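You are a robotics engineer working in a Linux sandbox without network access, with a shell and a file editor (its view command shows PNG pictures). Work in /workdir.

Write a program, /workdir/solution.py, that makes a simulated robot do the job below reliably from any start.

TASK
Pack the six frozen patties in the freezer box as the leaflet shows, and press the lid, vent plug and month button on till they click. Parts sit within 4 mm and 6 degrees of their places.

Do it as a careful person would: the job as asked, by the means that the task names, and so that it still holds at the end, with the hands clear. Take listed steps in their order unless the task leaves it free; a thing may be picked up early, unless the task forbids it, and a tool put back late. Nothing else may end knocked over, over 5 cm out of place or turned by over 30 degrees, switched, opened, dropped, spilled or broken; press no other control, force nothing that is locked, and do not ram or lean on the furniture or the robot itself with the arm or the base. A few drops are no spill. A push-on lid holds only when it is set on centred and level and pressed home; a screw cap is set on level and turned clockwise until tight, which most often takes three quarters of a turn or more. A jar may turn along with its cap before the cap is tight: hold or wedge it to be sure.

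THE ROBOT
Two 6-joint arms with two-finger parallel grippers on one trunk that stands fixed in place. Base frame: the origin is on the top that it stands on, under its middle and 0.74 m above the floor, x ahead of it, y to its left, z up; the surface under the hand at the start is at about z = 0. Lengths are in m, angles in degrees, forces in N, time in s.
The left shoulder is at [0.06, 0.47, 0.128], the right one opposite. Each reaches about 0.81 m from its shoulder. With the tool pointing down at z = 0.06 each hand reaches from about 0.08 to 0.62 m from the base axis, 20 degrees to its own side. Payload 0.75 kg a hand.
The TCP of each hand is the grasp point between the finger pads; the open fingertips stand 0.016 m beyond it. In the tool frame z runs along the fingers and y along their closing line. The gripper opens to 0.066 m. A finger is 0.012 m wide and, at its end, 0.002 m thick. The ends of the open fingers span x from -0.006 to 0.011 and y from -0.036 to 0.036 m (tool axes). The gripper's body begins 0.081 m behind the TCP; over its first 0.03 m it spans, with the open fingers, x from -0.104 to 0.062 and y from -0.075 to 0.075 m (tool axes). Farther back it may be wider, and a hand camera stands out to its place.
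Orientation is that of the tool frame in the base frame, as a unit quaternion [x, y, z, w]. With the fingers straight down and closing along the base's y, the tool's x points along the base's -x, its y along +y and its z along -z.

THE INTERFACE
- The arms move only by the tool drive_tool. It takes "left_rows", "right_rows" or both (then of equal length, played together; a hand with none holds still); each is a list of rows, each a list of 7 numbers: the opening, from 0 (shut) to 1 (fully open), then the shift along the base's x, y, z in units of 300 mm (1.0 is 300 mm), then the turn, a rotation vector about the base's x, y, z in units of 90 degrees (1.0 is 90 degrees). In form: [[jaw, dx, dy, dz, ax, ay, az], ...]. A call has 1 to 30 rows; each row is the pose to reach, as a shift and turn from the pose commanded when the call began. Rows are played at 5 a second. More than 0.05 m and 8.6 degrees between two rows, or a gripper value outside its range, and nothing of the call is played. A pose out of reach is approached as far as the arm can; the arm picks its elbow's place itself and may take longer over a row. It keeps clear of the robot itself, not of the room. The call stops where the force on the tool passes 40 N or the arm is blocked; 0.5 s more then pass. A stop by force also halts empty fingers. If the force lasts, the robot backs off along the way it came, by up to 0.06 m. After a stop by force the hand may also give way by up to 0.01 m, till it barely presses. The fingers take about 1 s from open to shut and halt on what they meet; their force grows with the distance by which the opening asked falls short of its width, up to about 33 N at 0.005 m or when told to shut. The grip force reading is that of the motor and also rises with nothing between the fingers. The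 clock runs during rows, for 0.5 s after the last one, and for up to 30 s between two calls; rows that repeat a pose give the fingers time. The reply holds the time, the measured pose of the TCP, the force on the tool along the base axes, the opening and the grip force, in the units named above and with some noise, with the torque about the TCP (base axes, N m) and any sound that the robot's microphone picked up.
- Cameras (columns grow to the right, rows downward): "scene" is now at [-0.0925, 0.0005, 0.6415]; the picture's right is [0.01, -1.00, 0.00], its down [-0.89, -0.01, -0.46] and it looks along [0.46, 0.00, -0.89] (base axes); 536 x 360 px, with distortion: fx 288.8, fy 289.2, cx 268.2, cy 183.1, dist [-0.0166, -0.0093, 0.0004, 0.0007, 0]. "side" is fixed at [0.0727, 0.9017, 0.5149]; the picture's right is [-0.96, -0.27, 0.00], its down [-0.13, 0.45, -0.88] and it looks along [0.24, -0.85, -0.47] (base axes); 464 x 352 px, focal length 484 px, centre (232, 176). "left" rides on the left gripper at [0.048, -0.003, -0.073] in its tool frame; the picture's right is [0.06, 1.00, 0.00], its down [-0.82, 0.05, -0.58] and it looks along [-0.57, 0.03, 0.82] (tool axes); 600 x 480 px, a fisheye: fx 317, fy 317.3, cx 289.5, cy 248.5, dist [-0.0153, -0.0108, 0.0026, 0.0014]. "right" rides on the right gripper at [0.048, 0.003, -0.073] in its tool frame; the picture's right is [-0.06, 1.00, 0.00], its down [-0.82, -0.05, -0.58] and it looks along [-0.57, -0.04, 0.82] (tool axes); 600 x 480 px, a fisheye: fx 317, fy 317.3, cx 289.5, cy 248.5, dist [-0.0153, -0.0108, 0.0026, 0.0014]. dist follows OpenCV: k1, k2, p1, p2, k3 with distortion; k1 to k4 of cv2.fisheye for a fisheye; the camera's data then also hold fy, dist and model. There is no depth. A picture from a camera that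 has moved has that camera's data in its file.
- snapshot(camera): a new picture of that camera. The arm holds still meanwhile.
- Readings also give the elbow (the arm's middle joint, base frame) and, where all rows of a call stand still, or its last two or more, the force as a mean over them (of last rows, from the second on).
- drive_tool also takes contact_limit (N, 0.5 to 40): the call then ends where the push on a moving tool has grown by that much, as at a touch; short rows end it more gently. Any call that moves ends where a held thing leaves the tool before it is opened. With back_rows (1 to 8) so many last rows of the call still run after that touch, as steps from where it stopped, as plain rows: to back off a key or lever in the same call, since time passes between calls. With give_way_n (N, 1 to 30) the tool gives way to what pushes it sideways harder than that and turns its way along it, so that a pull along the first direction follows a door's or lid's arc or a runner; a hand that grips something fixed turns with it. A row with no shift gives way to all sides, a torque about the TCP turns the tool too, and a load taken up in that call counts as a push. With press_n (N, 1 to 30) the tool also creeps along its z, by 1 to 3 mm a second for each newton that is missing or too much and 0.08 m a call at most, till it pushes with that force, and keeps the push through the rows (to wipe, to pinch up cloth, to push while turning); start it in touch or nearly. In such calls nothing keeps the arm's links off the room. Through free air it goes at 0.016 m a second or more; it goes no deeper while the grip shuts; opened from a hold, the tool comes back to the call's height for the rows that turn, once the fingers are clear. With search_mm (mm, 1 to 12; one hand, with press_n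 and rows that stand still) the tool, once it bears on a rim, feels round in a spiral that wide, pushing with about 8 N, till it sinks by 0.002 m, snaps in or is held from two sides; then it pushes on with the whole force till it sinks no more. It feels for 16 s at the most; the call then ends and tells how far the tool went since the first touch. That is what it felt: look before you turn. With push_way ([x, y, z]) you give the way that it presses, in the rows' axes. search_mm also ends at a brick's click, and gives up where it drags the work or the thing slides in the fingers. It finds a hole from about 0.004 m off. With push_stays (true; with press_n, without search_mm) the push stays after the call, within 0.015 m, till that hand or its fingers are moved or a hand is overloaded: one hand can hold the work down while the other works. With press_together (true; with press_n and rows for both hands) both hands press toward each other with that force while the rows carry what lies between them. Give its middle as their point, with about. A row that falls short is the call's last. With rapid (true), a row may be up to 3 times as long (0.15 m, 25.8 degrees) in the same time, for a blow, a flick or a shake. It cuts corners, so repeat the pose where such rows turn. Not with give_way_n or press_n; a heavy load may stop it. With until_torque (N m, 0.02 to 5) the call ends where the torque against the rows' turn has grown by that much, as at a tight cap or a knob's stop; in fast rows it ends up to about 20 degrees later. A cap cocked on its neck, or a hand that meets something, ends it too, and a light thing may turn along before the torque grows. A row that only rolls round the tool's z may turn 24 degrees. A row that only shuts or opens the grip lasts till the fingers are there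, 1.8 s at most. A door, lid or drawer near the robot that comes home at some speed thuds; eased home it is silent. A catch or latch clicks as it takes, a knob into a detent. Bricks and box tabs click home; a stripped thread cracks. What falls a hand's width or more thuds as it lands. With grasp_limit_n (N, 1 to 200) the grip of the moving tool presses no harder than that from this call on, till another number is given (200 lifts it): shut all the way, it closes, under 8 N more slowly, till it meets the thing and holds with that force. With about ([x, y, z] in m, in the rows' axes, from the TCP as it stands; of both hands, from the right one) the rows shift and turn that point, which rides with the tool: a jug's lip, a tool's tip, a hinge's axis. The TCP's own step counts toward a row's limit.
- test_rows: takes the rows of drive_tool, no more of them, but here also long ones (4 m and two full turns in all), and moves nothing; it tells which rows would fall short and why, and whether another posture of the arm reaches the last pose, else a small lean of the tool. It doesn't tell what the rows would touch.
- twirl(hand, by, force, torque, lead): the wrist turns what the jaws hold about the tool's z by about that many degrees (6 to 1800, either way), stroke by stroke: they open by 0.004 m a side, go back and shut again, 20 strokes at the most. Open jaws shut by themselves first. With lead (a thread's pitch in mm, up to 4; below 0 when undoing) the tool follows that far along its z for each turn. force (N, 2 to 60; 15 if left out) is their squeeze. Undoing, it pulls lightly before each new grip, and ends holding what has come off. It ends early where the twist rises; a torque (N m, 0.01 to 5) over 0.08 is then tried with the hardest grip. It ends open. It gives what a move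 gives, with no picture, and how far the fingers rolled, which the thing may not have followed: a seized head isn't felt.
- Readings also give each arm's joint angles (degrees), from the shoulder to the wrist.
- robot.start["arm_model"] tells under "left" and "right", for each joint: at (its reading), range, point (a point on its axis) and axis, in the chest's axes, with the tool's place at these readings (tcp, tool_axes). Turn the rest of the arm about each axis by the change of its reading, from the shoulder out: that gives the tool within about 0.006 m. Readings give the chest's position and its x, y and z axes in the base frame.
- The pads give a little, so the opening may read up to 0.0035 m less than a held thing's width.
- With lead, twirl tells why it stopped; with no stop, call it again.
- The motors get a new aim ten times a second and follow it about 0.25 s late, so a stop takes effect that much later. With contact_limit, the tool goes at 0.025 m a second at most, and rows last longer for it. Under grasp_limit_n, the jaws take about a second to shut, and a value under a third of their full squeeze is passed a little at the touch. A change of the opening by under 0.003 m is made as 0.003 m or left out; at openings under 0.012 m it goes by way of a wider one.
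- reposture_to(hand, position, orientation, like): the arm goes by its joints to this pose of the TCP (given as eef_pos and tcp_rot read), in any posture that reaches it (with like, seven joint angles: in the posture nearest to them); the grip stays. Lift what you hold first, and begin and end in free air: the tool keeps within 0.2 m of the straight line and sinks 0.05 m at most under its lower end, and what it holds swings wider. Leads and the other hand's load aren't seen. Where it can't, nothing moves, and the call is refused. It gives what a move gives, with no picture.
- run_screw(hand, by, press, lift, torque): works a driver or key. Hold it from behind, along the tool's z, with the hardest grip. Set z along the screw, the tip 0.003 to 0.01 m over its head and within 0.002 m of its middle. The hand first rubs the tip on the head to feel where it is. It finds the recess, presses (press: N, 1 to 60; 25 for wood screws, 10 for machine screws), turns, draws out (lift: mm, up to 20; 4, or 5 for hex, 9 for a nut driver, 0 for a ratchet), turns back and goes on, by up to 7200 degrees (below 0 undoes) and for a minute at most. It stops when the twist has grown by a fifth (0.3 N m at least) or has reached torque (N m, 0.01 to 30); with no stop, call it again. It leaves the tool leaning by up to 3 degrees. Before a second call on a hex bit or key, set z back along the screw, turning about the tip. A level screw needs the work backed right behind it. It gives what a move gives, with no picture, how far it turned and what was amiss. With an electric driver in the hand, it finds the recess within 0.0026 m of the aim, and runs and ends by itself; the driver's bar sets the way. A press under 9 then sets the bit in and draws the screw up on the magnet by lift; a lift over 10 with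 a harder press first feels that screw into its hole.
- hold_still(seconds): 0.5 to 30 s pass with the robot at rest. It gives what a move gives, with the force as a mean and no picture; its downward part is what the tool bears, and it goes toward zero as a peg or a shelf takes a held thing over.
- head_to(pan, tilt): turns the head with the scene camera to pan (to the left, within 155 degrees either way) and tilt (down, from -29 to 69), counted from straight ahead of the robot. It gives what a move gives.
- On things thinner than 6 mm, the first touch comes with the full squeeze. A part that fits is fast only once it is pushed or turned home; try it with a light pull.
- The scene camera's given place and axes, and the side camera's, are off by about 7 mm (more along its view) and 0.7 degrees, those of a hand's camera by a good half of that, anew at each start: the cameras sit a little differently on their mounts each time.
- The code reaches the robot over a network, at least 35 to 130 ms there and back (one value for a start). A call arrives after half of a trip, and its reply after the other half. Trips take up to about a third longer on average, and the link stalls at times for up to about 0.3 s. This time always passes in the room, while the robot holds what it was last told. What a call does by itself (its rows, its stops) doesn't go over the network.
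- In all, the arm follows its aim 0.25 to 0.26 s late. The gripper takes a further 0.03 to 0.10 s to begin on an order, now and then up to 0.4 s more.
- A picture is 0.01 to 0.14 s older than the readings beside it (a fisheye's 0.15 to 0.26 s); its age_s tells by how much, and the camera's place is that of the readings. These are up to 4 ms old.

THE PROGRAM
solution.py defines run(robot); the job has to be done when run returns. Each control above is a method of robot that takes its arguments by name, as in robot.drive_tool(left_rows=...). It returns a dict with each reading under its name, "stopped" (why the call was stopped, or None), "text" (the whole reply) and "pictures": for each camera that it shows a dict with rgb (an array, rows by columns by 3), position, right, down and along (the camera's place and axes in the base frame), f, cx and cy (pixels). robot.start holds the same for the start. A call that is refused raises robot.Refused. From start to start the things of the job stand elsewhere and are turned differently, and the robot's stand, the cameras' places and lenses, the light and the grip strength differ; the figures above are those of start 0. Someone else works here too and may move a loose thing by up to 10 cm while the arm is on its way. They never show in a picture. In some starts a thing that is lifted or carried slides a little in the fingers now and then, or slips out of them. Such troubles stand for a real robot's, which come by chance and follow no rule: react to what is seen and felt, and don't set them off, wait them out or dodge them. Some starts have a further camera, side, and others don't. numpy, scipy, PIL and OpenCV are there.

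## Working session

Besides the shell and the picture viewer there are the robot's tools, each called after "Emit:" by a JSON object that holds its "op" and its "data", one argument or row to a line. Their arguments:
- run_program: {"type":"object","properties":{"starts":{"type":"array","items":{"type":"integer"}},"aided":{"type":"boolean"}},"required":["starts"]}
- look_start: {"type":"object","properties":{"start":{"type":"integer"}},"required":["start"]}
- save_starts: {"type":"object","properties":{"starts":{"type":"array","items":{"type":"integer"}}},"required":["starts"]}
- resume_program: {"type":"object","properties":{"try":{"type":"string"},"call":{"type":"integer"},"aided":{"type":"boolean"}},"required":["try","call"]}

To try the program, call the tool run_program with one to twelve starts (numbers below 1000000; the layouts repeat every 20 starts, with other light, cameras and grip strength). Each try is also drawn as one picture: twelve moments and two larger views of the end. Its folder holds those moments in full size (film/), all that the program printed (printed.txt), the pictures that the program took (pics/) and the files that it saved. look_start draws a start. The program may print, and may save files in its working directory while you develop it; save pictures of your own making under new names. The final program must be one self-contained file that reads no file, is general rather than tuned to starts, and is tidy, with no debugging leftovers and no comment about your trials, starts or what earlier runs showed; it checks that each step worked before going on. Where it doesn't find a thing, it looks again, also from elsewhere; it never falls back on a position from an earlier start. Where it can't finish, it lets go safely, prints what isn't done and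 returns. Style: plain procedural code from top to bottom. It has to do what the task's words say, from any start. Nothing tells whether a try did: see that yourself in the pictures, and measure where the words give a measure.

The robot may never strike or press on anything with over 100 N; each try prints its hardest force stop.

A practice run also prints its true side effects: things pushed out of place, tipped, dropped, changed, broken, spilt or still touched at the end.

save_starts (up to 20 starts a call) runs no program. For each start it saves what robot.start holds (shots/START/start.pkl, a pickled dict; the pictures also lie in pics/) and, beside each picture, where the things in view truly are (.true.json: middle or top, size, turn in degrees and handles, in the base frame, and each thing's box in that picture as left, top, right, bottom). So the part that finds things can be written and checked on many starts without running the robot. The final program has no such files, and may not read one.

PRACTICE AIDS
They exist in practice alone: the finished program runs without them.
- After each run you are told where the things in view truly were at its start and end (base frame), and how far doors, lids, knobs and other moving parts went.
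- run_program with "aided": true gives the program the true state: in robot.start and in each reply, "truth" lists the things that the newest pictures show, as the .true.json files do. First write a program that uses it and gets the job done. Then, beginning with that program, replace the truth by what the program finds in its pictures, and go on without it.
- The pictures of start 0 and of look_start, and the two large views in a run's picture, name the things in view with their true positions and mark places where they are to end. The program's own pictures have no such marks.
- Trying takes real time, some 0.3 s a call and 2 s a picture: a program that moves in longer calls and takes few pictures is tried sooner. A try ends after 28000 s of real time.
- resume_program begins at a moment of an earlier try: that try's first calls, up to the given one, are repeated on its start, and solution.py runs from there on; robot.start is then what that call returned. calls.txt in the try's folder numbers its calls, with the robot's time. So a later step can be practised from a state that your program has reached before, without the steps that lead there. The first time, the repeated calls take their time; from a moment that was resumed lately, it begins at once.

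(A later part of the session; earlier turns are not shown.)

```bash
cd /workdir; cat src/b_edges.py
```

```text
# ---------------------------------------------------------------- edge models
# An edge point is a row: place (3), the normals of the two faces that meet there (3 + 3), and its look.

WHITE, GROOVE, BLUE, SPOT, CLEAR, TOP, BLACK, GLINT, ROUND = range(9)
STEP, LINE, ANY = range(3)
# look: weights of red, green and blue; shape of the profile; judged by hue alone; an outline only;
# the contrast that counts half; scatter in pixels
LOOKS = np.array([
    [0.0, 0.0, 1.0, STEP, 0, 1, 0.20, 0.5],
    [-0.33, -0.33, -0.33, LINE, 0, 0, 0.03, 1.2],
    [-1.0, 0.0, 1.0, STEP, 0, 1, 0.30, 0.5],
    [1.0, 0.0, -1.0, STEP, 0, 0, 0.50, 0.4],
    [-1.0, 0.0, 1.0, STEP, 1, 1, 0.07, 0.7],
    [0.33, 0.33, 0.33, STEP, 0, 0, 0.08, 1.0],
    [-0.33, -0.33, -0.33, STEP, 0, 0, 0.30, 0.5],
    [-1.0, 0.0, 1.0, LINE, 1, 0, 0.025, 0.7],
    [0.0, 0.0, 0.0, ANY, 0, 1, 0.20, 0.8],
])


def line_edge(a, b, first, second, look, step=0.004, trim=0.003):
    a, b = np.array(a, float), np.array(b, float)
    length = norm(b - a)
    count = max(2, int((length - 2 * trim) / step + 1.41))
    share = np.linspace(trim / length, 1 - trim / length, count)[:, None]
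    return np.c_[a + (b - a) * share, np.tile(np.r_[first, second, look], (count, 1))]


def square_edge(cx, cy, hx, hy, z, face, look, trim=0.003):
    sides = []
    for s in (1, -1):
        sides.append(line_edge([cx + s * hx, cy - hy, z], [cx + s * hx, cy + hy, z], face, [s, 0, 0], look, trim=trim))
        sides.append(line_edge([cx - hx, cy + s * hy, z], [cx + hx, cy + s * hy, z], face, [0, s, 0], look, trim=trim))
    return np.vstack(sides)


def upright_edges(cx, cy, hx, hy, z0, z1, look):
    return np.vstack([line_edge([cx + a * hx, cy + b * hy, z0], [cx + a * hx, cy + b * hy, z1], [a, 0, 0], [0, b, 0], look)
                      for a in (1, -1) for b in (1, -1)])


def circle_edge(cx, cy, radius, z, face, look, count=36):
    turn = np.arange(count) * 2 * np.pi / count
    out = np.c_[np.cos(turn), np.sin(turn), np.zeros(count)]
    return np.c_[out * radius + [cx, cy, z], np.tile(face, (count, 1)), out, np.full(count, look)]


# Sizes of the parts. A rack's and a round part's origin is the middle of its underside,
# the box's the middle of its rim and the lid's the middle of its top face.
BOX_X, BOX_Y, BOX_HEIGHT, BOX_WALL = 0.086, 0.055, 0.073, 0.003
RACK_X, RACK_Y, RACK_HEIGHT, RACK_PLATE = 0.0815, 0.0505, 0.022, 0.004
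RING_X, RING_RADIUS = 0.0435, 0.0305
LID_X, LID_Y, LID_DEPTH, LID_HANDLE = 0.09, 0.059, 0.011, 0.018
PEG_X = {"plug": -0.0544, "button": 0.0544}
SPOT_RADIUS = {"plug": 0.015, "button": 0.021}
RADIUS = {"patty": 0.0266, "plug": 0.012, "button": 0.018}
HEIGHT = {"patty": 0.016, "plug": 0.0145, "button": 0.0145}


def rack_model():
    edges = [square_edge(0, 0, RACK_X, RACK_Y, RACK_PLATE, UP, WHITE, 0.01),
             square_edge(0, 0, RACK_X, RACK_Y, 0, -UP, WHITE, 0.01),
             square_edge(0, 0, 0.0037, 0.0275, RACK_HEIGHT, UP, TOP, 0.002)]
    solids = [block(0, 0, 0.004, 0.028, 0, RACK_HEIGHT)]
    for a in (1, -1):
        edges.append(circle_edge(a * RING_X, 0, RING_RADIUS, RACK_PLATE + 0.0005, UP, GROOVE))
        for b in (1, -1):
            post = (a * (RACK_X - 0.004), b * (RACK_Y - 0.004), 0.004, 0.004)
            edges += [square_edge(*post, RACK_HEIGHT, UP, WHITE, 0.002), upright_edges(*post, RACK_PLATE, RACK_HEIGHT, WHITE)]
            solids.append(block(*post, 0, RACK_HEIGHT))
    return {"edges": np.vstack(edges), "solids": solids + [block(0, 0, RACK_X, RACK_Y, 0, RACK_PLATE)]}


def lid_model():
    edges = [square_edge(0, 0, LID_X, LID_Y, 0, UP, BLUE), square_edge(0, 0, LID_X, LID_Y, -LID_DEPTH, -UP, BLUE)]
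    edges += [circle_edge(PEG_X[kind], 0, SPOT_RADIUS[kind], 0, UP, SPOT, 32) for kind in PEG_X]
    return {"edges": np.vstack(edges),
            "solids": [block(0, 0, 0.007, 0.025, 0, LID_HANDLE), block(0, 0, LID_X, LID_Y, -LID_DEPTH, 0)]}


def box_model():
    edges = [square_edge(0, 0, BOX_X, BOX_Y, 0, UP, CLEAR, 0.006),
             square_edge(0, 0, BOX_X, BOX_Y, -BOX_HEIGHT, -UP, CLEAR, 0.006),
             upright_edges(0, 0, BOX_X - 0.0006, BOX_Y - 0.0006, -BOX_HEIGHT, 0, CLEAR),
             square_edge(0, 0, BOX_X - 0.0012, BOX_Y - 0.0012, 0, UP, GLINT, 0.006)]
    return {"edges": np.vstack(edges), "solids": []}


def round_model(kind):
    edges = [circle_edge(0, 0, RADIUS[kind], HEIGHT[kind], UP, ROUND, 60), circle_edge(0, 0, RADIUS[kind], 0, -UP, ROUND, 60)]
    return {"edges": np.vstack(edges), "solids": [drum(0, 0, RADIUS[kind], 0, HEIGHT[kind])]}


def finger_model(opening):
    near, far = [0.008, 0, 0.016], [-0.0023, 0, 0.016]
    lines = [(near, far, [0, -1, 1]), (far, [-0.0207, 0.0051, -0.035], [-1, -1, 0]),
             ([0.008, 0.0008, 0.016], [0.0136, 0.0163, -0.015], [0, 1, 1])]
    edges = []
    for side in (1, -1):
        for a, b, out in lines:
            a, b = (np.array([a, b]) + [0, opening / 2, 0]) * [1, side, 1]
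            along = (b - a) / norm(b - a)
            face = np.cross(along, np.array(out) * [1, side, 1])
            out = np.cross(face, along)
            face *= np.sign(face @ ([0.048, 0, -0.073] - a))
            edges.append(line_edge(a, b, face / norm(face), out / norm(out), BLACK, 0.0016, 0.002))
    return {"edges": np.vstack(edges), "solids": []}


MODELS = {"rack": rack_model(), "lid": lid_model(), "box": box_model(), **{kind: round_model(kind) for kind in RADIUS}}
for entry in MODELS.values():
    entry["cover"] = [planes - [0, 0, 0, 0.0015] for planes in entry["solids"]]
    entry["least share"] = 0.4


# ---------------------------------------------------------------- fitting a model to a picture


def edges_in_view(pic, pose, model, covers):
    """The model's edge points that the camera sees when the thing has this pose in the camera's frame."""
    edges = model["edges"]
    eye = inv(pose)[:3, 3]
    sight = eye - edges[:, :3]
    first, second = (sight * edges[:, 3:6]).sum(1) > 0, (sight * edges[:, 6:9]).sum(1) > 0
    outline = LOOKS[edges[:, 9].astype(int), 5] > 0
    edges, outline = edges[np.where(outline, first != second, first)], outline[np.where(outline, first != second, first)]
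    ok = np.ones(len(edges), bool)
    beside = edges[:, :3] + 0.0006 * (edges[:, 3:6] + edges[:, 6:9])
    for planes in model["solids"]:
        ok &= ~blocked(planes, eye, beside, np.where(outline, 2.0, 1.0))
    points = mapped(pose, edges[:, :3])
    return edges[ok & ~hidden(covers, points) & in_picture(pic, project(pic, points))]


def edge_geometry(pic, pose, edges):
    """Pixels, outward normals, and how the pixels move with a small twist of the thing."""
    points, tiny = edges[:, :3], 1e-5
    uv = project(pic, mapped(pose, points))
    rate = np.stack([project(pic, mapped(pose, points + tiny * axis)) - uv for axis in np.eye(3)], -1) / tiny
    along = np.einsum("nij,nj->ni", rate, np.cross(edges[:, 3:6], edges[:, 6:9]))
    normal = np.c_[-along[:, 1], along[:, 0]] / (norm(along, axis=1)[:, None] + 1e-9)
    outward = edges[:, 3:6] * LOOKS[edges[:, 9].astype(int), 5:6] + edges[:, 6:9]
    normal *= np.sign(np.einsum("ni,nij,nj->n", normal, rate, outward))[:, None]
    return uv, normal, np.concatenate([rate, np.cross(points[:, None, :], rate)], -1)


def contrast(inner, middle, outer, looks):
    """How strongly colours taken across an edge show the edge's look, in units of that look's contrast."""
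    shape, hue = looks[..., 3], looks[..., 4] > 0
    level = np.maximum(inner.mean(-1), outer.mean(-1)) + 15
    a, m, b = ((c * looks[..., :3]).sum(-1) / np.where(hue, c.mean(-1) + 15, 1.0) for c in (inner, middle, outer))
    raw = np.where(shape == STEP, a - b, np.where(shape == LINE, m - np.maximum(a, b), norm(inner - outer, axis=-1)))
    return raw, np.maximum(raw / np.where(hue, 1.0, level) / looks[..., 6], 0)


def edge_peaks(pic, uv, normal, looks, reach):
    """For each edge point the likeliest places along its normal (pixels), and their weights."""
    steps = np.arange(-reach - 3, reach + 3.01, 0.5)
    along = np.c_[-normal[:, 1], normal[:, 0]][:, None]
    spots = uv[:, None] + steps[None, :, None] * normal[:, None]
    colours = sum(sample(smooth(pic), spots + k * along) for k in (-2.4, -0.8, 0.8, 2.4)) / 4
    centre = np.arange(6, len(steps) - 6)
    half = np.where(looks[:, 3] == LINE, 6, 3)[:, None]
    rows = np.arange(len(uv))[:, None]
    raw, strength = contrast(colours[rows, centre - half], colours[:, centre], colours[rows, centre + half], looks[:, None])
    before, here, after = raw[:, :-2], raw[:, 1:-1], raw[:, 2:]
    weight = ((here >= before) & (here > after)) * (strength ** 2 / (1 + strength ** 2))[:, 1:-1]
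    place = steps[centre[1:-1]] + 0.25 * np.clip((before - after) / np.minimum(before - 2 * here + after, -1e-9), -1, 1)
    best = np.argsort(-weight, axis=1)[:, :4]
    return place[rows, best], weight[rows, best]


def search_edges(pic, pose, model, covers, span, turn):
    """The best match on a grid of level shifts (up to span) and turns (up to turn degrees)."""
    edges = edges_in_view(pic, pose, model, covers)
    edges = edges[::len(edges) // 120 + 1]
    if len(edges) < 8:
        return pose
    looks = LOOKS[edges[:, 9].astype(int)]
    grid = np.arange(-span, span + 1e-9, max(0.0015, span / 14))
    shifts = np.stack(np.meshgrid(grid, grid, [0.0]), -1).reshape(-1, 1, 3)
    best_score, best_pose = -1.0, pose
    for yaw in np.linspace(-turn, turn, 2 * int(np.ceil(turn / 2)) + 1):
        turned = pose @ frame(yaw=yaw)
        normal = edge_geometry(pic, turned, edges)[1]
        uv = project(pic, mapped(turned, edges[:, :3] + shifts))
        strength = contrast(*(sample(smooth(pic, 1.6), uv + k * normal) for k in (-4, 0, 4)), looks)[1]
        score = (strength ** 2 / (1 + strength ** 2)).mean(1)
        if score.max() > best_score:
            best_score, best_pose = score.max(), turned @ frame(*shifts[score.argmax(), 0])
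    return best_pose


def fit_edges(pic, pose, model, covers, expected, cov):
    """Draws the model from pose onto the picture's edges, under a prior round the expected pose.

    Gives the pose in the camera's frame, the share of edge points that found their edge, their
    number, and the information that the edges alone hold about the pose; None if too little shows.
    """
    prior = inv(cov)
    for reach, widths, starts in ((12, (4, 3, 3, 2, 2, 1.5, 1.2, 1.2), 48), (5, (1.5, 1.2, 1.0), 1), (4, (1.0, 1.0), 1)):
        edges = edges_in_view(pic, pose, model, covers)
        if len(edges) < 12:
            return None
        looks = LOOKS[edges[:, 9].astype(int)]
        uv, normal, rate = edge_geometry(pic, pose, edges)
        rate = np.einsum("ni,nij->nj", normal, rate)
        place, weight = edge_peaks(pic, uv, normal, looks, reach)
        offset = untwist(inv(expected) @ pose)
        spread = np.linalg.cholesky(inv(prior + rate.T @ rate / len(rate) / 9.0))
        tries = np.random.default_rng(0).normal(size=(starts, 6)) @ spread.T
        tries[0] = 0
        for width in widths:
            near = weight * np.exp(-0.5 * ((place - (tries @ rate.T)[:, :, None]) / width) ** 2)
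            found = near.sum(2)
            aim = (near * place).sum(2) / (found + 1e-9)
            trust = found / (found + 0.3) / (looks[:, 7] ** 2 + (0.4 * width) ** 2) / 5
            info = (rate.T * trust[:, None]) @ rate
            tries = np.linalg.solve(info + prior, ((trust * aim) @ rate - prior @ offset)[..., None])[..., 0]
        away = tries + offset
        best = np.argmax(np.minimum(found, 1).sum(1) - 0.5 * ((away @ prior) * away).sum(1))
        pose = pose @ twist(tries[best])
    return {"pose": pose, "share": np.mean(found[best] > 0.3), "count": len(edges), "info": info[best],
            "edges": edges, "found": found[best]}
```

```bash
cd /workdir; cat src/d_arm.py
```

```text
# ---------------------------------------------------------------- the arms
# An arm's state is what its readings get wrong (six joint offsets, a twist of the tool and a height),
# followed by x, y, z and yaw of the thing that its camera looked at last.

JOINTS = [0, 1, 3, 4, 5, 6]
PLAY = np.radians([0.2, 0.85, 0.46, 0.15, 0.18, 0.2])  # how far friction lets each joint trail its command
STICKING = np.radians(0.3)  # and how much farther before a joint at rest breaks loose
STATE_SPREAD = np.r_[np.radians([1.2] * 6), [0.002] * 3, np.radians([0.7, 0.7, 1.5]), 0.002, np.ones(4)]
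FULL_OPENING = 0.066
MINROWS = 4


class Trouble(Exception):
    """A step did not work."""


def new_arm(start, name):
    model = start["arm_model"][name]
    chest = from_axes(start["chest axes"], start["chest position"])
    axes = np.array(model["axis"])[JOINTS] @ chest[:3, :3].T
    arm = {"name": name, "axes": axes / norm(axes, axis=1)[:, None], "points": mapped(chest, model["point"])[JOINTS],
           "zero": np.radians(model["at"])[JOINTS], "range": np.radians(model["range"])[JOINTS],
           "zero pose": chest @ from_axes(model["tool_axes"], model["tcp"]),
           "state": np.zeros(17), "cov": np.diag(STATE_SPREAD ** 2), "linked": None,
           "play": np.zeros(6), "jaw": FULL_OPENING, "held": None}
    take_readings(arm, start)
    arm["mount"] = arm["stated mount"] = inv(chain(arm, arm["joints"])[0]) @ camera_pose(start["pictures"][name])
    return arm


def chain(arm, joints):
    """The tool's pose as it is read at these joint angles, and how it moves with each of them."""
    pose, axes, points = np.eye(4), [], []
    for axis, point, angle in zip(arm["axes"], arm["points"], joints - arm["zero"]):
        axes.append(pose[:3, :3] @ axis)
        points.append(mapped(pose, point))
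        turn = twist(np.r_[0, 0, 0, axis * angle])
        turn[:3, 3] = point - turn[:3, :3] @ point
        pose = pose @ turn
    pose = pose @ arm["zero pose"]
    return pose, np.c_[np.cross(axes, pose[:3, 3] - np.array(points)), axes].T


def solve_chain(arm, pose, joints):
    for _ in range(20):
        reached, rate = chain(arm, joints)
        miss = gap(pose, reached)
        if norm(miss) < 2e-5:
            return joints
        joints = joints + np.clip(np.linalg.solve(rate.T @ rate + 1e-6 * np.eye(6), rate.T @ miss), -0.3, 0.3)
    raise Trouble("a place is out of the %s arm's reach" % arm["name"])


def tool_pose(arm, state=None):
    """Where the tool truly is, as far as the arm's errors are known."""
    state = arm["state"] if state is None else state
    return frame(z=state[12]) @ chain(arm, arm["joints"] + state[:6])[0] @ twist(state[6:12])


def joints_for(arm, pose, joints):
    state = arm["state"]
    return solve_chain(arm, frame(z=-state[12]) @ pose @ inv(twist(state[6:12])), joints + state[:6]) - state[:6]


def take_readings(arm, reply):
    """Joint angles that agree best with both the angles and the pose that were read, each of them rounded."""
    name = arm["name"]
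    pose = twist(np.r_[reply[name + "_eef_pos"], Rotation.from_quat(reply[name + "_tcp_rot"]).as_rotvec()])
    joints = np.radians(reply[name + "_joint angles"])[JOINTS]
    reached, rate = chain(arm, joints)
    weight = np.array([100.0] * 3 + [0.7] * 3)
    arm["joints"] = joints + np.linalg.solve((rate.T * weight) @ rate + np.eye(6), (rate.T * weight) @ gap(pose, reached))
    arm["opening"] = reply[name + "_opening"]


def unrolled(arm, pose):
    """A pose as bearing and distance from the shoulder, height, turn of the wrist and lean of the tool."""
    dx, dy = pose[:2, 3] - arm["points"][0, :2]
    bearing, yaw = np.degrees(np.arctan2(dy, dx)), yaw_of(pose)
    lean = untwist(inv(frame(yaw=yaw) @ FINGERS_DOWN) @ pose)[3:]
    return np.r_[bearing, np.hypot(dx, dy), pose[2, 3], wrapped(yaw - bearing), lean]


def rolled(arm, parts):
    upright = frame(*arm["points"][0, :2], 0, parts[0]) @ frame(parts[1], 0, parts[2], parts[3]) @ FINGERS_DOWN
    return upright @ twist(np.r_[0, 0, 0, parts[4:]])


def led(play, step):
    """How far the command must lead each joint after this step of the joints."""
    bound = np.maximum(PLAY, np.minimum(abs(play), PLAY + STICKING) - abs(step))
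    return np.clip(play + 8 * step, -bound, bound)


def drive(rig, arm, path, still=1, **options):
    """Plays a list of tool poses, leading each joint by what its friction holds back."""
    began = joints = arm["joints"]
    play = arm["play"]
    commanded = chain(arm, joints + play)[0]
    rows = []
    for pose in path:
        goal = joints_for(arm, pose, joints)
        joints, play = goal, led(play, goal - joints)
        rows.append(gap(chain(arm, joints + play)[0], commanded))
    rows += [rows[-1] if rows else np.zeros(6)] * still
    rows = [[arm["jaw"] / FULL_OPENING] + (row / ([0.3] * 3 + [np.pi / 2] * 3)).tolist() for row in rows]
    reply = rig["robot"].drive_tool(**{arm["name"] + "_rows": rows}, **options)
    take_readings(arm, reply)
    lag = play + joints - arm["joints"]
    sliding = (abs(arm["joints"] - began) > 0.002) & (abs(play) >= PLAY)
    arm["play"] = np.where(sliding, play, np.clip(lag, -PLAY - STICKING, PLAY + STICKING))
    return reply


def move(rig, arm, goal, step=0.035, **options):
    """Eases the tool to the goal, on an arc round the shoulder."""
    here = unrolled(arm, tool_pose(arm))
    way = unrolled(arm, goal) - here
    length = norm([np.radians(way[0]) * (here[1] + max(way[1], 0)), way[1], way[2]])
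    turn = max(norm([way[0] + way[3], *np.degrees(way[4:])]), abs(way[3]) / 2)
    count = int(1.5 * max(length / step, turn / 7.5)) + MINROWS
    if count > 27:
        move(rig, arm, rolled(arm, here + way / 2), step, **options)
        return move(rig, arm, goal, step, **options)
    shares = np.arange(1, count + 1) / count
    return drive(rig, arm, [rolled(arm, here + way * s * s * (3 - 2 * s)) for s in shares], **options)


def settle(rig, arm, goal, within=0.0006):
    """Moves to the goal and corrects until the tool is there sideways; gives what is left over."""
    for _ in range(6):
        move(rig, arm, goal, 0.015)
        miss = gap(goal, tool_pose(arm))
        left_over = max(norm(miss[:2]), abs(miss[2]) / 4, norm(miss[3:]) * 0.08)
        if left_over < within:
            break
    return left_over


def set_jaw(rig, arm, opening, **options):
    arm["jaw"] = opening
    return drive(rig, arm, [], still=3, **options)


def at_height(pose, z):
    return shifted(pose, [0, 0, z - pose[2, 3]])


def travel(rig, arm, goal, height):
    """Up to the height, over to the goal and down to it."""
    here = tool_pose(arm)
    if here[2, 3] < height - 0.01:
        move(rig, arm, at_height(here, height))
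    move(rig, arm, at_height(goal, max(height, goal[2, 3])))
    if goal[2, 3] < height:
        move(rig, arm, goal)


def park(rig, arm):
    travel(rig, arm, rolled(arm, np.array([0, 0.23, 0.21, 0, 0, 0, 0])), 0.14)
```

```bash
cd /workdir; cat src/e_look.py
```

```text
# ---------------------------------------------------------------- looking with a hand's camera

LOOK_NOISE = np.diag(np.r_[[0.0003] * 3, np.radians([0.15] * 3)] ** 2)
GRIP_SPREAD = np.r_[0.003, 0.0007, 0.003, np.radians([1.0, 4.0, 1.5])]


def take_picture(rig, arm):
    return rig["robot"].snapshot(camera=arm["name"])["pictures"][arm["name"]]


def fit_fingers(pic, stated, opening):
    """Finds the black fingers in their own camera's picture."""
    model = finger_model(opening)
    edges = model["edges"][::3]
    normal = edge_geometry(pic, stated, edges)[1]
    shifts = np.stack(np.meshgrid(np.arange(-14, 15), np.arange(-12, 13), np.arange(-20, 21, 2)), -1).reshape(-1, 1, 3) / 1000
    uv = project(pic, mapped(stated, edges[:, :3] + shifts))
    light = np.log(smooth(pic, 2.0).mean(2) + 10)
    score = np.clip(sample(light, uv + 4 * normal) - sample(light, uv - 4 * normal), 0, 1).mean(1)
    pose = stated @ frame(*shifts[score.argmax(), 0])
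    return fit_edges(pic, pose, model, [], pose, np.diag([0.004 ** 2] * 3 + [0.001 ** 2] * 3))


def calibrate_camera(rig, arm):
    """Measures where the camera sits on the gripper, against one background after another."""
    best = None
    side = np.sign(arm["points"][0, 1])
    for x, y, yaw in ((0.2, 0.14, -70), (0.22, 0.12, -120), (0.25, 0.15, -30), (0.2, 0.25, -100)):
        travel(rig, arm, frame(x, side * y, 0.17, side * yaw) @ FINGERS_DOWN, 0.17)
        fit = fit_fingers(take_picture(rig, arm), inv(arm["stated mount"]), arm["opening"])
        if fit and (best is None or fit["share"] > best["share"]):
            best = fit
        if best and best["share"] > 0.9:
            break
    if best is None or best["share"] < 0.5:
        raise Trouble("the %s camera does not show its fingers" % arm["name"])
    arm["mount"] = inv(best["pose"])


def covers_for(arm, others=()):
    """What may stand between this hand's camera and a thing: the gripper, its load and the other things."""
    tool = inv(arm["mount"])
    covers = [(tool, gripper_solids(arm["opening"]))]
    if arm["held"]:
        covers.append((tool @ arm["grip"], MODELS[arm["held"]["kind"]]["cover"]))
    return covers + [(tool @ inv(tool_pose(arm)) @ other["pose"], MODELS[other["kind"]]["cover"]) for other in others]


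def pose_in(state):
    return frame(*state[13:16], np.degrees(state[16]))


def in_camera(arm, state):
    return inv(tool_pose(arm, state) @ arm["mount"]) @ pose_in(state)


def refine(arm, pic, model, covers, state, cov):
    """Fits the model, and corrects the thing's place and the arm's errors together."""
    expected = in_camera(arm, state)
    rate = np.array([untwist(inv(expected) @ in_camera(arm, state + step)) for step in 1e-4 * np.eye(17)]).T / 1e-4
    spread = rate @ cov @ rate.T + LOOK_NOISE
    fit = fit_edges(pic, expected, model, covers, expected, spread)
    if fit:
        gain = cov @ rate.T @ inv(spread)
        fit["state"] = state + gain @ untwist(inv(expected) @ fit["pose"])
        fit["cov"] = cov - gain @ (spread - inv(inv(spread) + fit["info"])) @ gain.T
    return fit


def locate(arm, pic, thing, span, others=()):
    """Looks for a level thing within span of its last place, and updates that place if it is there."""
    model, covers = MODELS[thing["kind"]], covers_for(arm, others)
    camera = tool_pose(arm) @ arm["mount"]
    turn = 0 if thing["kind"] in RADIUS else min(8, 400 * span)
    found = camera @ search_edges(pic, inv(camera) @ thing["pose"], model, covers, span, turn)
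    state, cov = arm["state"].copy(), arm["cov"].copy()
    state[13:] = *found[:2, 3], thing["rests at"], np.radians(yaw_of(found))
    cov[13:], cov[:, 13:] = 0, 0
    cov[13:, 13:] = np.diag([0.01, 0.01, thing["height spread"], 0.05]) ** 2
    fit = refine(arm, pic, model, covers, state, cov)
    if arm["linked"] is thing:
        again = refine(arm, pic, model, covers, arm["state"], arm["cov"])
        if again and (not fit or again["share"] > fit["share"] - 0.04):
            fit = again
    if not fit or fit["share"] < model["least share"]:
        return None
    arm["state"], arm["cov"], arm["linked"] = fit["state"], fit["cov"], thing
    thing["pose"] = pose_in(fit["state"])
    return fit


def measure_grip(arm, pic):
    """Updates how the held thing sits in the fingers."""
    model, tool = MODELS[arm["held"]["kind"]], inv(arm["mount"])
    covers = [(tool, gripper_solids(arm["opening"]))]
    back = inv(arm["grip"])
    lever = np.cross(back[:3, 3], back[:3, :3], axisb=0, axisc=0)
    to_thing = np.block([[back[:3, :3], lever], [np.zeros((3, 3)), back[:3, :3]]])
    expected = tool @ arm["grip"]
    fit = fit_edges(pic, expected, model, covers, expected, to_thing @ np.diag(GRIP_SPREAD ** 2) @ to_thing.T)
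    if not fit or fit["share"] < model["least share"]:
        return None
    arm["grip"] = arm["mount"] @ fit["pose"]
    return fit
```

```bash
cd /workdir; cat dev/job0.py; cat dev/hooks.py; cat dev/b0.sh; cat dev/show.py
```

```text
# first pass of the job, survey from the truth
GRIP_Z = {"rack": 0.024, "lid": 0.019, "patty": 0.0245, "plug": 0.019, "button": 0.019}
OPEN = {"rack": 0.03, "lid": 0.036, "patty": 0.066, "plug": 0.042, "button": 0.054}
NAMES={'freezer box':'box','patty rack':'rack','frozen patty':'patty','freezer box lid':'lid','vent plug':'plug','month button':'button'}
def true_pose(t):
    k=NAMES[t['name']]; z=t['foot_top_z'][0]+{'box':BOX_HEIGHT,'lid':LID_DEPTH}.get(k,0)
    return frame(t['centre'][0],t['centre'][1],z,t['yaw'])
def survey(rig):
    things=[]
    for t in rig['robot'].snapshot(camera='scene')['truth']:
        if t['name'] in NAMES:
            k=NAMES[t['name']]; z={'box':BOX_HEIGHT,'lid':LID_DEPTH+.002}.get(k,0.002)
            things.append({'kind':k,'pose':at_height(true_pose(t),z),'rests at':z,'height spread':.0005 if k=='box' else .003})
    return things
def hand(pose,yaw,z,x=0.0028):
    return frame(*pose[:2,3],pose[2,3]+z,yaw)@FINGERS_DOWN@frame(x=-x)
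def nearest(yaw,want,period=180): return want+wrapped(yaw-want,period)
def pick(rig,arm,thing,want):
    k=thing['kind']
    X=-.008 if k in ('rack','lid') else .0028
    yaw=lambda: want if k in RADIUS else nearest(yaw_of(thing['pose'])+90,want)
    arm['jaw']=FULL_OPENING
    travel(rig,arm,hand(thing['pose'],yaw(),GRIP_Z[k]+.1,X),.14)
    if not locate(arm,take_picture(rig,arm),thing,.045): raise Trouble('no '+k)
    arm['jaw']=OPEN[k]
    move(rig,arm,hand(thing['pose'],yaw(),GRIP_Z[k]+.04,X))
    if not locate(arm,take_picture(rig,arm),thing,.012): raise Trouble('no '+k)
    settle(rig,arm,hand(thing['pose'],yaw(),GRIP_Z[k]+.022,X),.001)
    move(rig,arm,hand(thing['pose'],yaw(),GRIP_Z[k]+.008,X),.01)
    move(rig,arm,hand(thing['pose'],yaw(),GRIP_Z[k],X),.01)
    print('grasp miss',np.round(gap(hand(thing['pose'],yaw(),GRIP_Z[k],X),tool_pose(arm))*1e3,1))
    r=set_jaw(rig,arm,0,grasp_limit_n=15); print(k,'opening',arm['opening'],r[arm['name']+'_gripper_force'])
    arm['held']=thing; arm['grip']=inv(tool_pose(arm))@thing['pose']; arm['linked']=None
    print('grip0',np.round(untwist(arm['grip']@FINGERS_DOWN)*1e3,1))
    move(rig,arm,at_height(tool_pose(arm),.06),.02)
    measure_grip(arm,take_picture(rig,arm))
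    print('grip1',np.round(untwist(arm['grip']@FINGERS_DOWN)*1e3,1))
def carry_pose(arm,target,want):
    if arm['held']['kind'] in RADIUS:
        c=[target@frame(yaw=y) for y in np.arange(0,360,.5)]
    else: c=[target,target@frame(yaw=180)]
    return min((t@inv(arm['grip']) for t in c),key=lambda T:abs(wrapped(yaw_of(T)-want)))
def bring_box(rig,box,spot):
    arm=rig['left']
    yaw=lambda: nearest(yaw_of(box['pose']),-30)
    travel(rig,arm,hand(box['pose'],yaw(),.08),.15)
    if not locate(arm,take_picture(rig,arm),box,.04): raise Trouble('no box')
    def wall(z):
        c=[box['pose']@frame(y=s*(BOX_Y-.0015)) for s in (1,-1)]
        return hand(min(c,key=lambda T:norm(T[:2,3]-arm['points'][0,:2])),yaw(),z)
    arm['jaw']=.026
    move(rig,arm,wall(.05))
    if not locate(arm,take_picture(rig,arm),box,.012): raise Trouble('no box')
    settle(rig,arm,wall(.022),.001); move(rig,arm,wall(-.004),.015)
    set_jaw(rig,arm,0,grasp_limit_n=15); print('box opening',arm['opening'])
    grip=inv(tool_pose(arm))@box['pose']; arm['linked']=None
    goal=frame(*spot,BOX_HEIGHT,nearest(0,yaw_of(box['pose'])))
    move(rig,arm,shifted(tool_pose(arm),[0,0,.012]),.01)
    move(rig,arm,shifted(goal@inv(grip),[0,0,.012]),.02)
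    move(rig,arm,shifted(goal@inv(grip),[0,0,-.001]),.01)
    box['pose']=at_height(levelled(tool_pose(arm)@grip),BOX_HEIGHT)
    set_jaw(rig,arm,.02); move(rig,arm,at_height(tool_pose(arm),.15))
def place(rig,arm,ref,rel,want,stops,opening):
    thing=arm['held']; k=thing['kind']
    def goal(z):
        T=ref['pose']@rel; w=nearest(yaw_of(ref['pose'])+(0 if k=='patty' else 90),want)
        return carry_pose(arm,T if z is None else at_height(T,z),w)
    top=max(BOX_HEIGHT,(ref['pose']@rel)[2,3])+{'lid':LID_DEPTH,'plug':.01,'button':.01}.get(k,0)
    views=[(-.02,0,.05),(-.012,0,.025),(-.008,.045,.025),(-.008,-.045,.025),(-.015,0,.015)] if k in ('rack','lid') else [(0,0,.035),(0,0,.015)]
    for i,(x,y,z) in enumerate(views):
        if i: move(rig,arm,goal(top+z)@frame(x=x,y=y))
        else: travel(rig,arm,goal(top+z)@frame(x=x,y=y),.13)
        pic=take_picture(rig,arm); measure_grip(arm,pic); arm['linked']=None if k in ('rack','lid') else arm['linked']; locate(arm,pic,ref,.006 if i else .015)
    print('settled',settle(rig,arm,goal(top+.006)))
    pic=take_picture(rig,arm); measure_grip(arm,pic)
    if k not in ('rack','lid'): locate(arm,pic,ref,.004)
    print('settled',settle(rig,arm,goal(top+.004)))
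    end=(ref['pose']@rel)[2,3]
    zs=list(np.linspace(top-.005,end-(.002 if k!='patty' else -.004 if end<.02 else 0),int(max(top-end,0)/.014)+2))
    for z in zs:
        r=move(rig,arm,goal(z),.01); m=gap(goal(z),tool_pose(arm))
        print('  down %.3f'%z,np.round(m*1e3,1),r[arm['name']+'_ft_force'])
        if m[2]<-.003 and z>end+.001:
            r=move(rig,arm,goal(z),.01); m=gap(goal(z),tool_pose(arm)); print('  again',np.round(m*1e3,1),r[arm['name']+'_ft_force'])
            if m[2]<-.003: raise Trouble('blocked')
    take_picture(rig,arm)
    if k in ('lid','plug','button'):
        r=drive(rig,arm,[],still=20,press_n=25); print(r['text']); take_picture(rig,arm)
    thing['pose']=levelled(tool_pose(arm)@arm['grip']); thing['rests at']=end; thing['height spread']=.001
    print('placed z',thing['pose'][2,3],end)
    set_jaw(rig,arm,opening); print('opened to',arm['opening']); arm['held']=None; arm['linked']=None
    for z in np.linspace(tool_pose(arm)[2,3],.125,4)[1:]: move(rig,arm,at_height(tool_pose(arm),z),.02)
    arm['jaw']=FULL_OPENING
    move(rig,arm,hand(ref['pose'],yaw_of(tool_pose(arm)),.16-ref['pose'][2,3]))
    pic=take_picture(rig,arm); locate(arm,pic,thing,.006)
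def run(robot):
    rig={'robot':robot}
    for n in ('left','right'): rig[n]=new_arm(robot.start,n)
    install(rig)
    try:
        for n in ('left','right'): park(rig,rig[n])
        things=survey(rig)
        for n in ('right','left'):
            calibrate_camera(rig,rig[n]); print(n,'mount',np.round(untwist(inv(rig[n]['stated mount'])@rig[n]['mount'])*1e3,1)); park(rig,rig[n])
        box=[t for t in things if t['kind']=='box'][0]
        mid=np.mean([t['pose'][1,3] for t in things if t['kind']=='patty'])
        bring_box(rig,box,(.2,max(0,mid-.11)))
        last='left'
        arm=rig['left']
        for i in range(2):
            move(rig,arm,hand(box['pose'],0,.08-.03*i)); locate(arm,take_picture(rig,arm),box,.01)
        for d in (.04,.045,.05,.055,.06,.064):
            set_jaw(rig,arm,.04); settle(rig,arm,hand(box['pose'],0,.016-d),.001); z=tool_pose(arm)[2,3]; set_jaw(rig,arm,.066); print('depth %.4f opening'%(BOX_HEIGHT+.016-z),arm['opening'])
        set_jaw(rig,arm,.04); move(rig,arm,hand(box['pose'],0,.06)); arm['linked']=None; arm['jaw']=.066
        for i in range(2):
            move(rig,arm,hand(box['pose'],-90,.08-.03*i)); locate(arm,take_picture(rig,arm),box,.01)
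        def take(kind,side):
            nonlocal last
            t=min([t for t in things if t['kind']==kind and (t['pose'][1,3]>mid)==(side=='left')],key=lambda t:t['pose'][0,3]); things[:]=[u for u in things if u is not t]
            if last!=side: park(rig,rig[last])
            last=side; s=1 if side=='left' else -1
            print('=====',kind,side)
            pick(rig,rig[side],t,{'patty':s*70,'plug':-s*90,'button':-s*90}.get(kind,0))
            return t,rig[side],s
        for i,sides in enumerate((('left',)*3,('left','left','right'),('right',)*3)):
            rack,arm,s=take('rack',sides[0])
            place(rig,arm,box,frame(z=-BOX_HEIGHT+.003+i*RACK_HEIGHT),-s*90,None,.022)
            for x,side in zip((RING_X,-RING_X),sides[1:]):
                t,arm,s=take('patty',side)
                place(rig,arm,rack,frame(x=x,z=RACK_PLATE),0,None,.0565)
        lid,arm,s=take('lid','right')
        place(rig,arm,box,frame(z=.003),90,None,.03)
        for kind,side in (('plug','left'),('button','right')):
            t,arm,s=take(kind,side)
            place(rig,arm,lid,frame(x=PEG_X[kind]),-s*90,None,2*RADIUS[kind]+.012)
        park(rig,rig[last])
    except Trouble as e: print('TROUBLE',e)
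    finally: dump()
# ---- practice only
import pickle, time
LOG={'drive':[],'fits':[],'pics':[]}
def install(rig):
    g=globals()
    def keep(pic):
        for i,p in enumerate(LOG['pics']):
            if p['rgb'] is pic['rgb']: return i
        LOG['pics'].append({k:v for k,v in pic.items() if isinstance(k,str)}); return len(LOG['pics'])-1
    d0=g['drive']
    def drive(rig,arm,path,still=1,**o):
        j0,p0=arm['joints'].copy(),arm['play'].copy(); j=j0; p=p0
        for T in path:
            n=joints_for(arm,T,j); p=led(p,n-j); j=n
        r=d0(rig,arm,path,still,**o); h=arm['name']
        LOG['drive'].append(dict(h=h,j0=j0,p0=p0,jg=j,pg=p,j1=arm['joints'].copy(),n=len(path),F=np.r_[r[h+'_ft_force'],r[h+'_moment']],o=o,held=arm['held'] and arm['held']['kind'],t=r['time_s'],op=arm['opening'],text=r['text']))
        if r['stopped']: print('STOPPED',r['time_s'],r['stopped'])
        for line in r['text'].split('\n'):
            if 'heard' in line.lower(): print('SOUND',r['time_s'],line)
        return r
    g['drive']=drive
    t0=g['take_picture']
    def take_picture(rig,arm):
        rb=rig['robot']; s0=rb.snapshot
        class P:
            def snapshot(self,**k):
                r=s0(**k); list(r['pictures'].values())[0]['truth']=r.get('truth'); return r
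        pic=t0({'robot':P()},arm); pic['h']=arm['name']; pic['opening']=arm['opening']; pic['cam']=tool_pose(arm)@arm['mount']; pic['mount']=arm['mount']; keep(pic); return pic
    g['take_picture']=take_picture
    def copyarm(arm): return pickle.loads(pickle.dumps(arm))
    l0=g['locate']
    def locate(arm,pic,thing,span,others=(),**k):
        before=pickle.dumps((arm,thing,span,others,k)); t=time.time(); old=thing['pose']
        f=l0(arm,pic,thing,span,others,**k); i=keep(pic)
        LOG['fits'].append(dict(pic=i,what=thing['kind'],fit=f,before=before,cam=tool_pose(arm)@arm['mount']))
        msg=''
        if f:
            msg='share %.2f n %d pose %s yaw %.1f moved %s'%(f['share'],f['count'],np.round(thing['pose'][:3,3]*1e3,1),yaw_of(thing['pose']),np.round(gap(thing['pose'],old)[[0,1,2,5]]*[1e3,1e3,1e3,57.3],1))
            c=[t for t in pic.get('truth') or [] if TRUE.get(t['name'])==thing['kind']]
            if c:
                tr=min(c,key=lambda t:norm(np.r_[t['centre'][:2],t['foot_top_z'][0]]-thing['pose'][:3,3])); msg+=' true %s z %s yaw %s tilt %s'%(tr['centre'][:2],tr['foot_top_z'],tr['yaw'],tr.get('tilt'))
        print('  [%d] locate %s %s %.1fs'%(i,thing['kind'],msg or 'NOT FOUND',time.time()-t))
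        return f
    g['locate']=locate
    m0=g['measure_grip']
    def measure_grip(arm,pic):
        before=pickle.dumps(arm); old=arm['grip']
        f=m0(arm,pic); i=keep(pic); LOG['fits'].append(dict(pic=i,what='held '+arm['held']['kind'],fit=f,before=before))
        print('  [%d] held %s'%(i,arm['held']['kind']),'NOT FOUND' if not f else 'share %.2f n %d change %s'%(f['share'],f['count'],np.round(gap(arm['grip'],old)*([1e3]*3+[57.3]*3),1)))
        return f
    g['measure_grip']=measure_grip
    f0=g['fit_fingers']
    def fit_fingers(pic,*a):
        f=f0(pic,*a); LOG['fits'].append(dict(pic=keep(pic),what='fingers',fit=f)); print('  fingers',f and (round(f['share'],2),f['count'])); return f
    g['fit_fingers']=fit_fingers
    LOG['rig']=rig
TRUE={'freezer box':'box','patty rack':'rack','frozen patty':'patty','freezer box lid':'lid','vent plug':'plug','month button':'button'}
def dump():
    rig=LOG.pop('rig'); LOG['arms']={h:rig[h] for h in ('left','right')}
    for p in LOG['pics']: p['rgb']=cv2.imencode('.png',p['rgb'])[1]
    pickle.dump(LOG,open('log.pkl','wb'))
    for h in ('left','right'): print(h,'state',np.round(rig[h]['state'][:13]*([57.3]*6+[1e3]*3+[57.3]*3+[1e3]),2))
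np.set_printoptions(suppress=True,linewidth=170)
cd /workdir; cat src/a_geom.py <(echo; echo) src/b_edges.py <(echo; echo) src/d_arm.py <(echo; echo) src/e_look.py <(echo; echo) dev/job0.py dev/hooks.py > solution.py
import sys; sys.path.insert(0,'/workdir/dev')
from u import *
import glob as _g
np.set_printoptions(suppress=True,linewidth=170)
for f in sorted(_g.glob('/workdir/src/[a-e]*.py')): exec(open(f).read())
def load(run):
    d=_g.glob(f'/workdir/runs/{run}*')[0]; L=pickle.load(open(d+'/log.pkl','rb'))
    for p in L['pics']: p['rgb']=cv2.imdecode(p['rgb'],1)
    return L
def overlay(p,fits,s=1.5,g=.7,tag=''):
    im=cv2.resize(gam(p['rgb'],g),None,fx=s,fy=s,interpolation=cv2.INTER_CUBIC)
    for r in fits:
      if r:
        for u,w in zip(project(p,mapped(r['pose'],r['edges'][:,:3])),r['found']): cv2.circle(im,tuple(np.round(u*s+(s-1)/2).astype(int)),1,(0,255,0) if w>.3 else (255,0,255),-1)
    cv2.putText(im,tag,(4,22),0,.7,(255,255,0),2)
    return im
if __name__=='__main__':
    L=load(sys.argv[1]); ids=[int(x) for x in sys.argv[2].split(',')]; s=float(sys.argv[3]) if len(sys.argv)>3 else 1
    n=int(sys.argv[4]) if len(sys.argv)>4 else (2 if len(ids)<=4 else 3)
    tile([overlay(L['pics'][i],[f['fit'] for f in L['fits'] if f['pic']==i and len(sys.argv)<6],s,tag=str(i)) for i in ids],n)
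```

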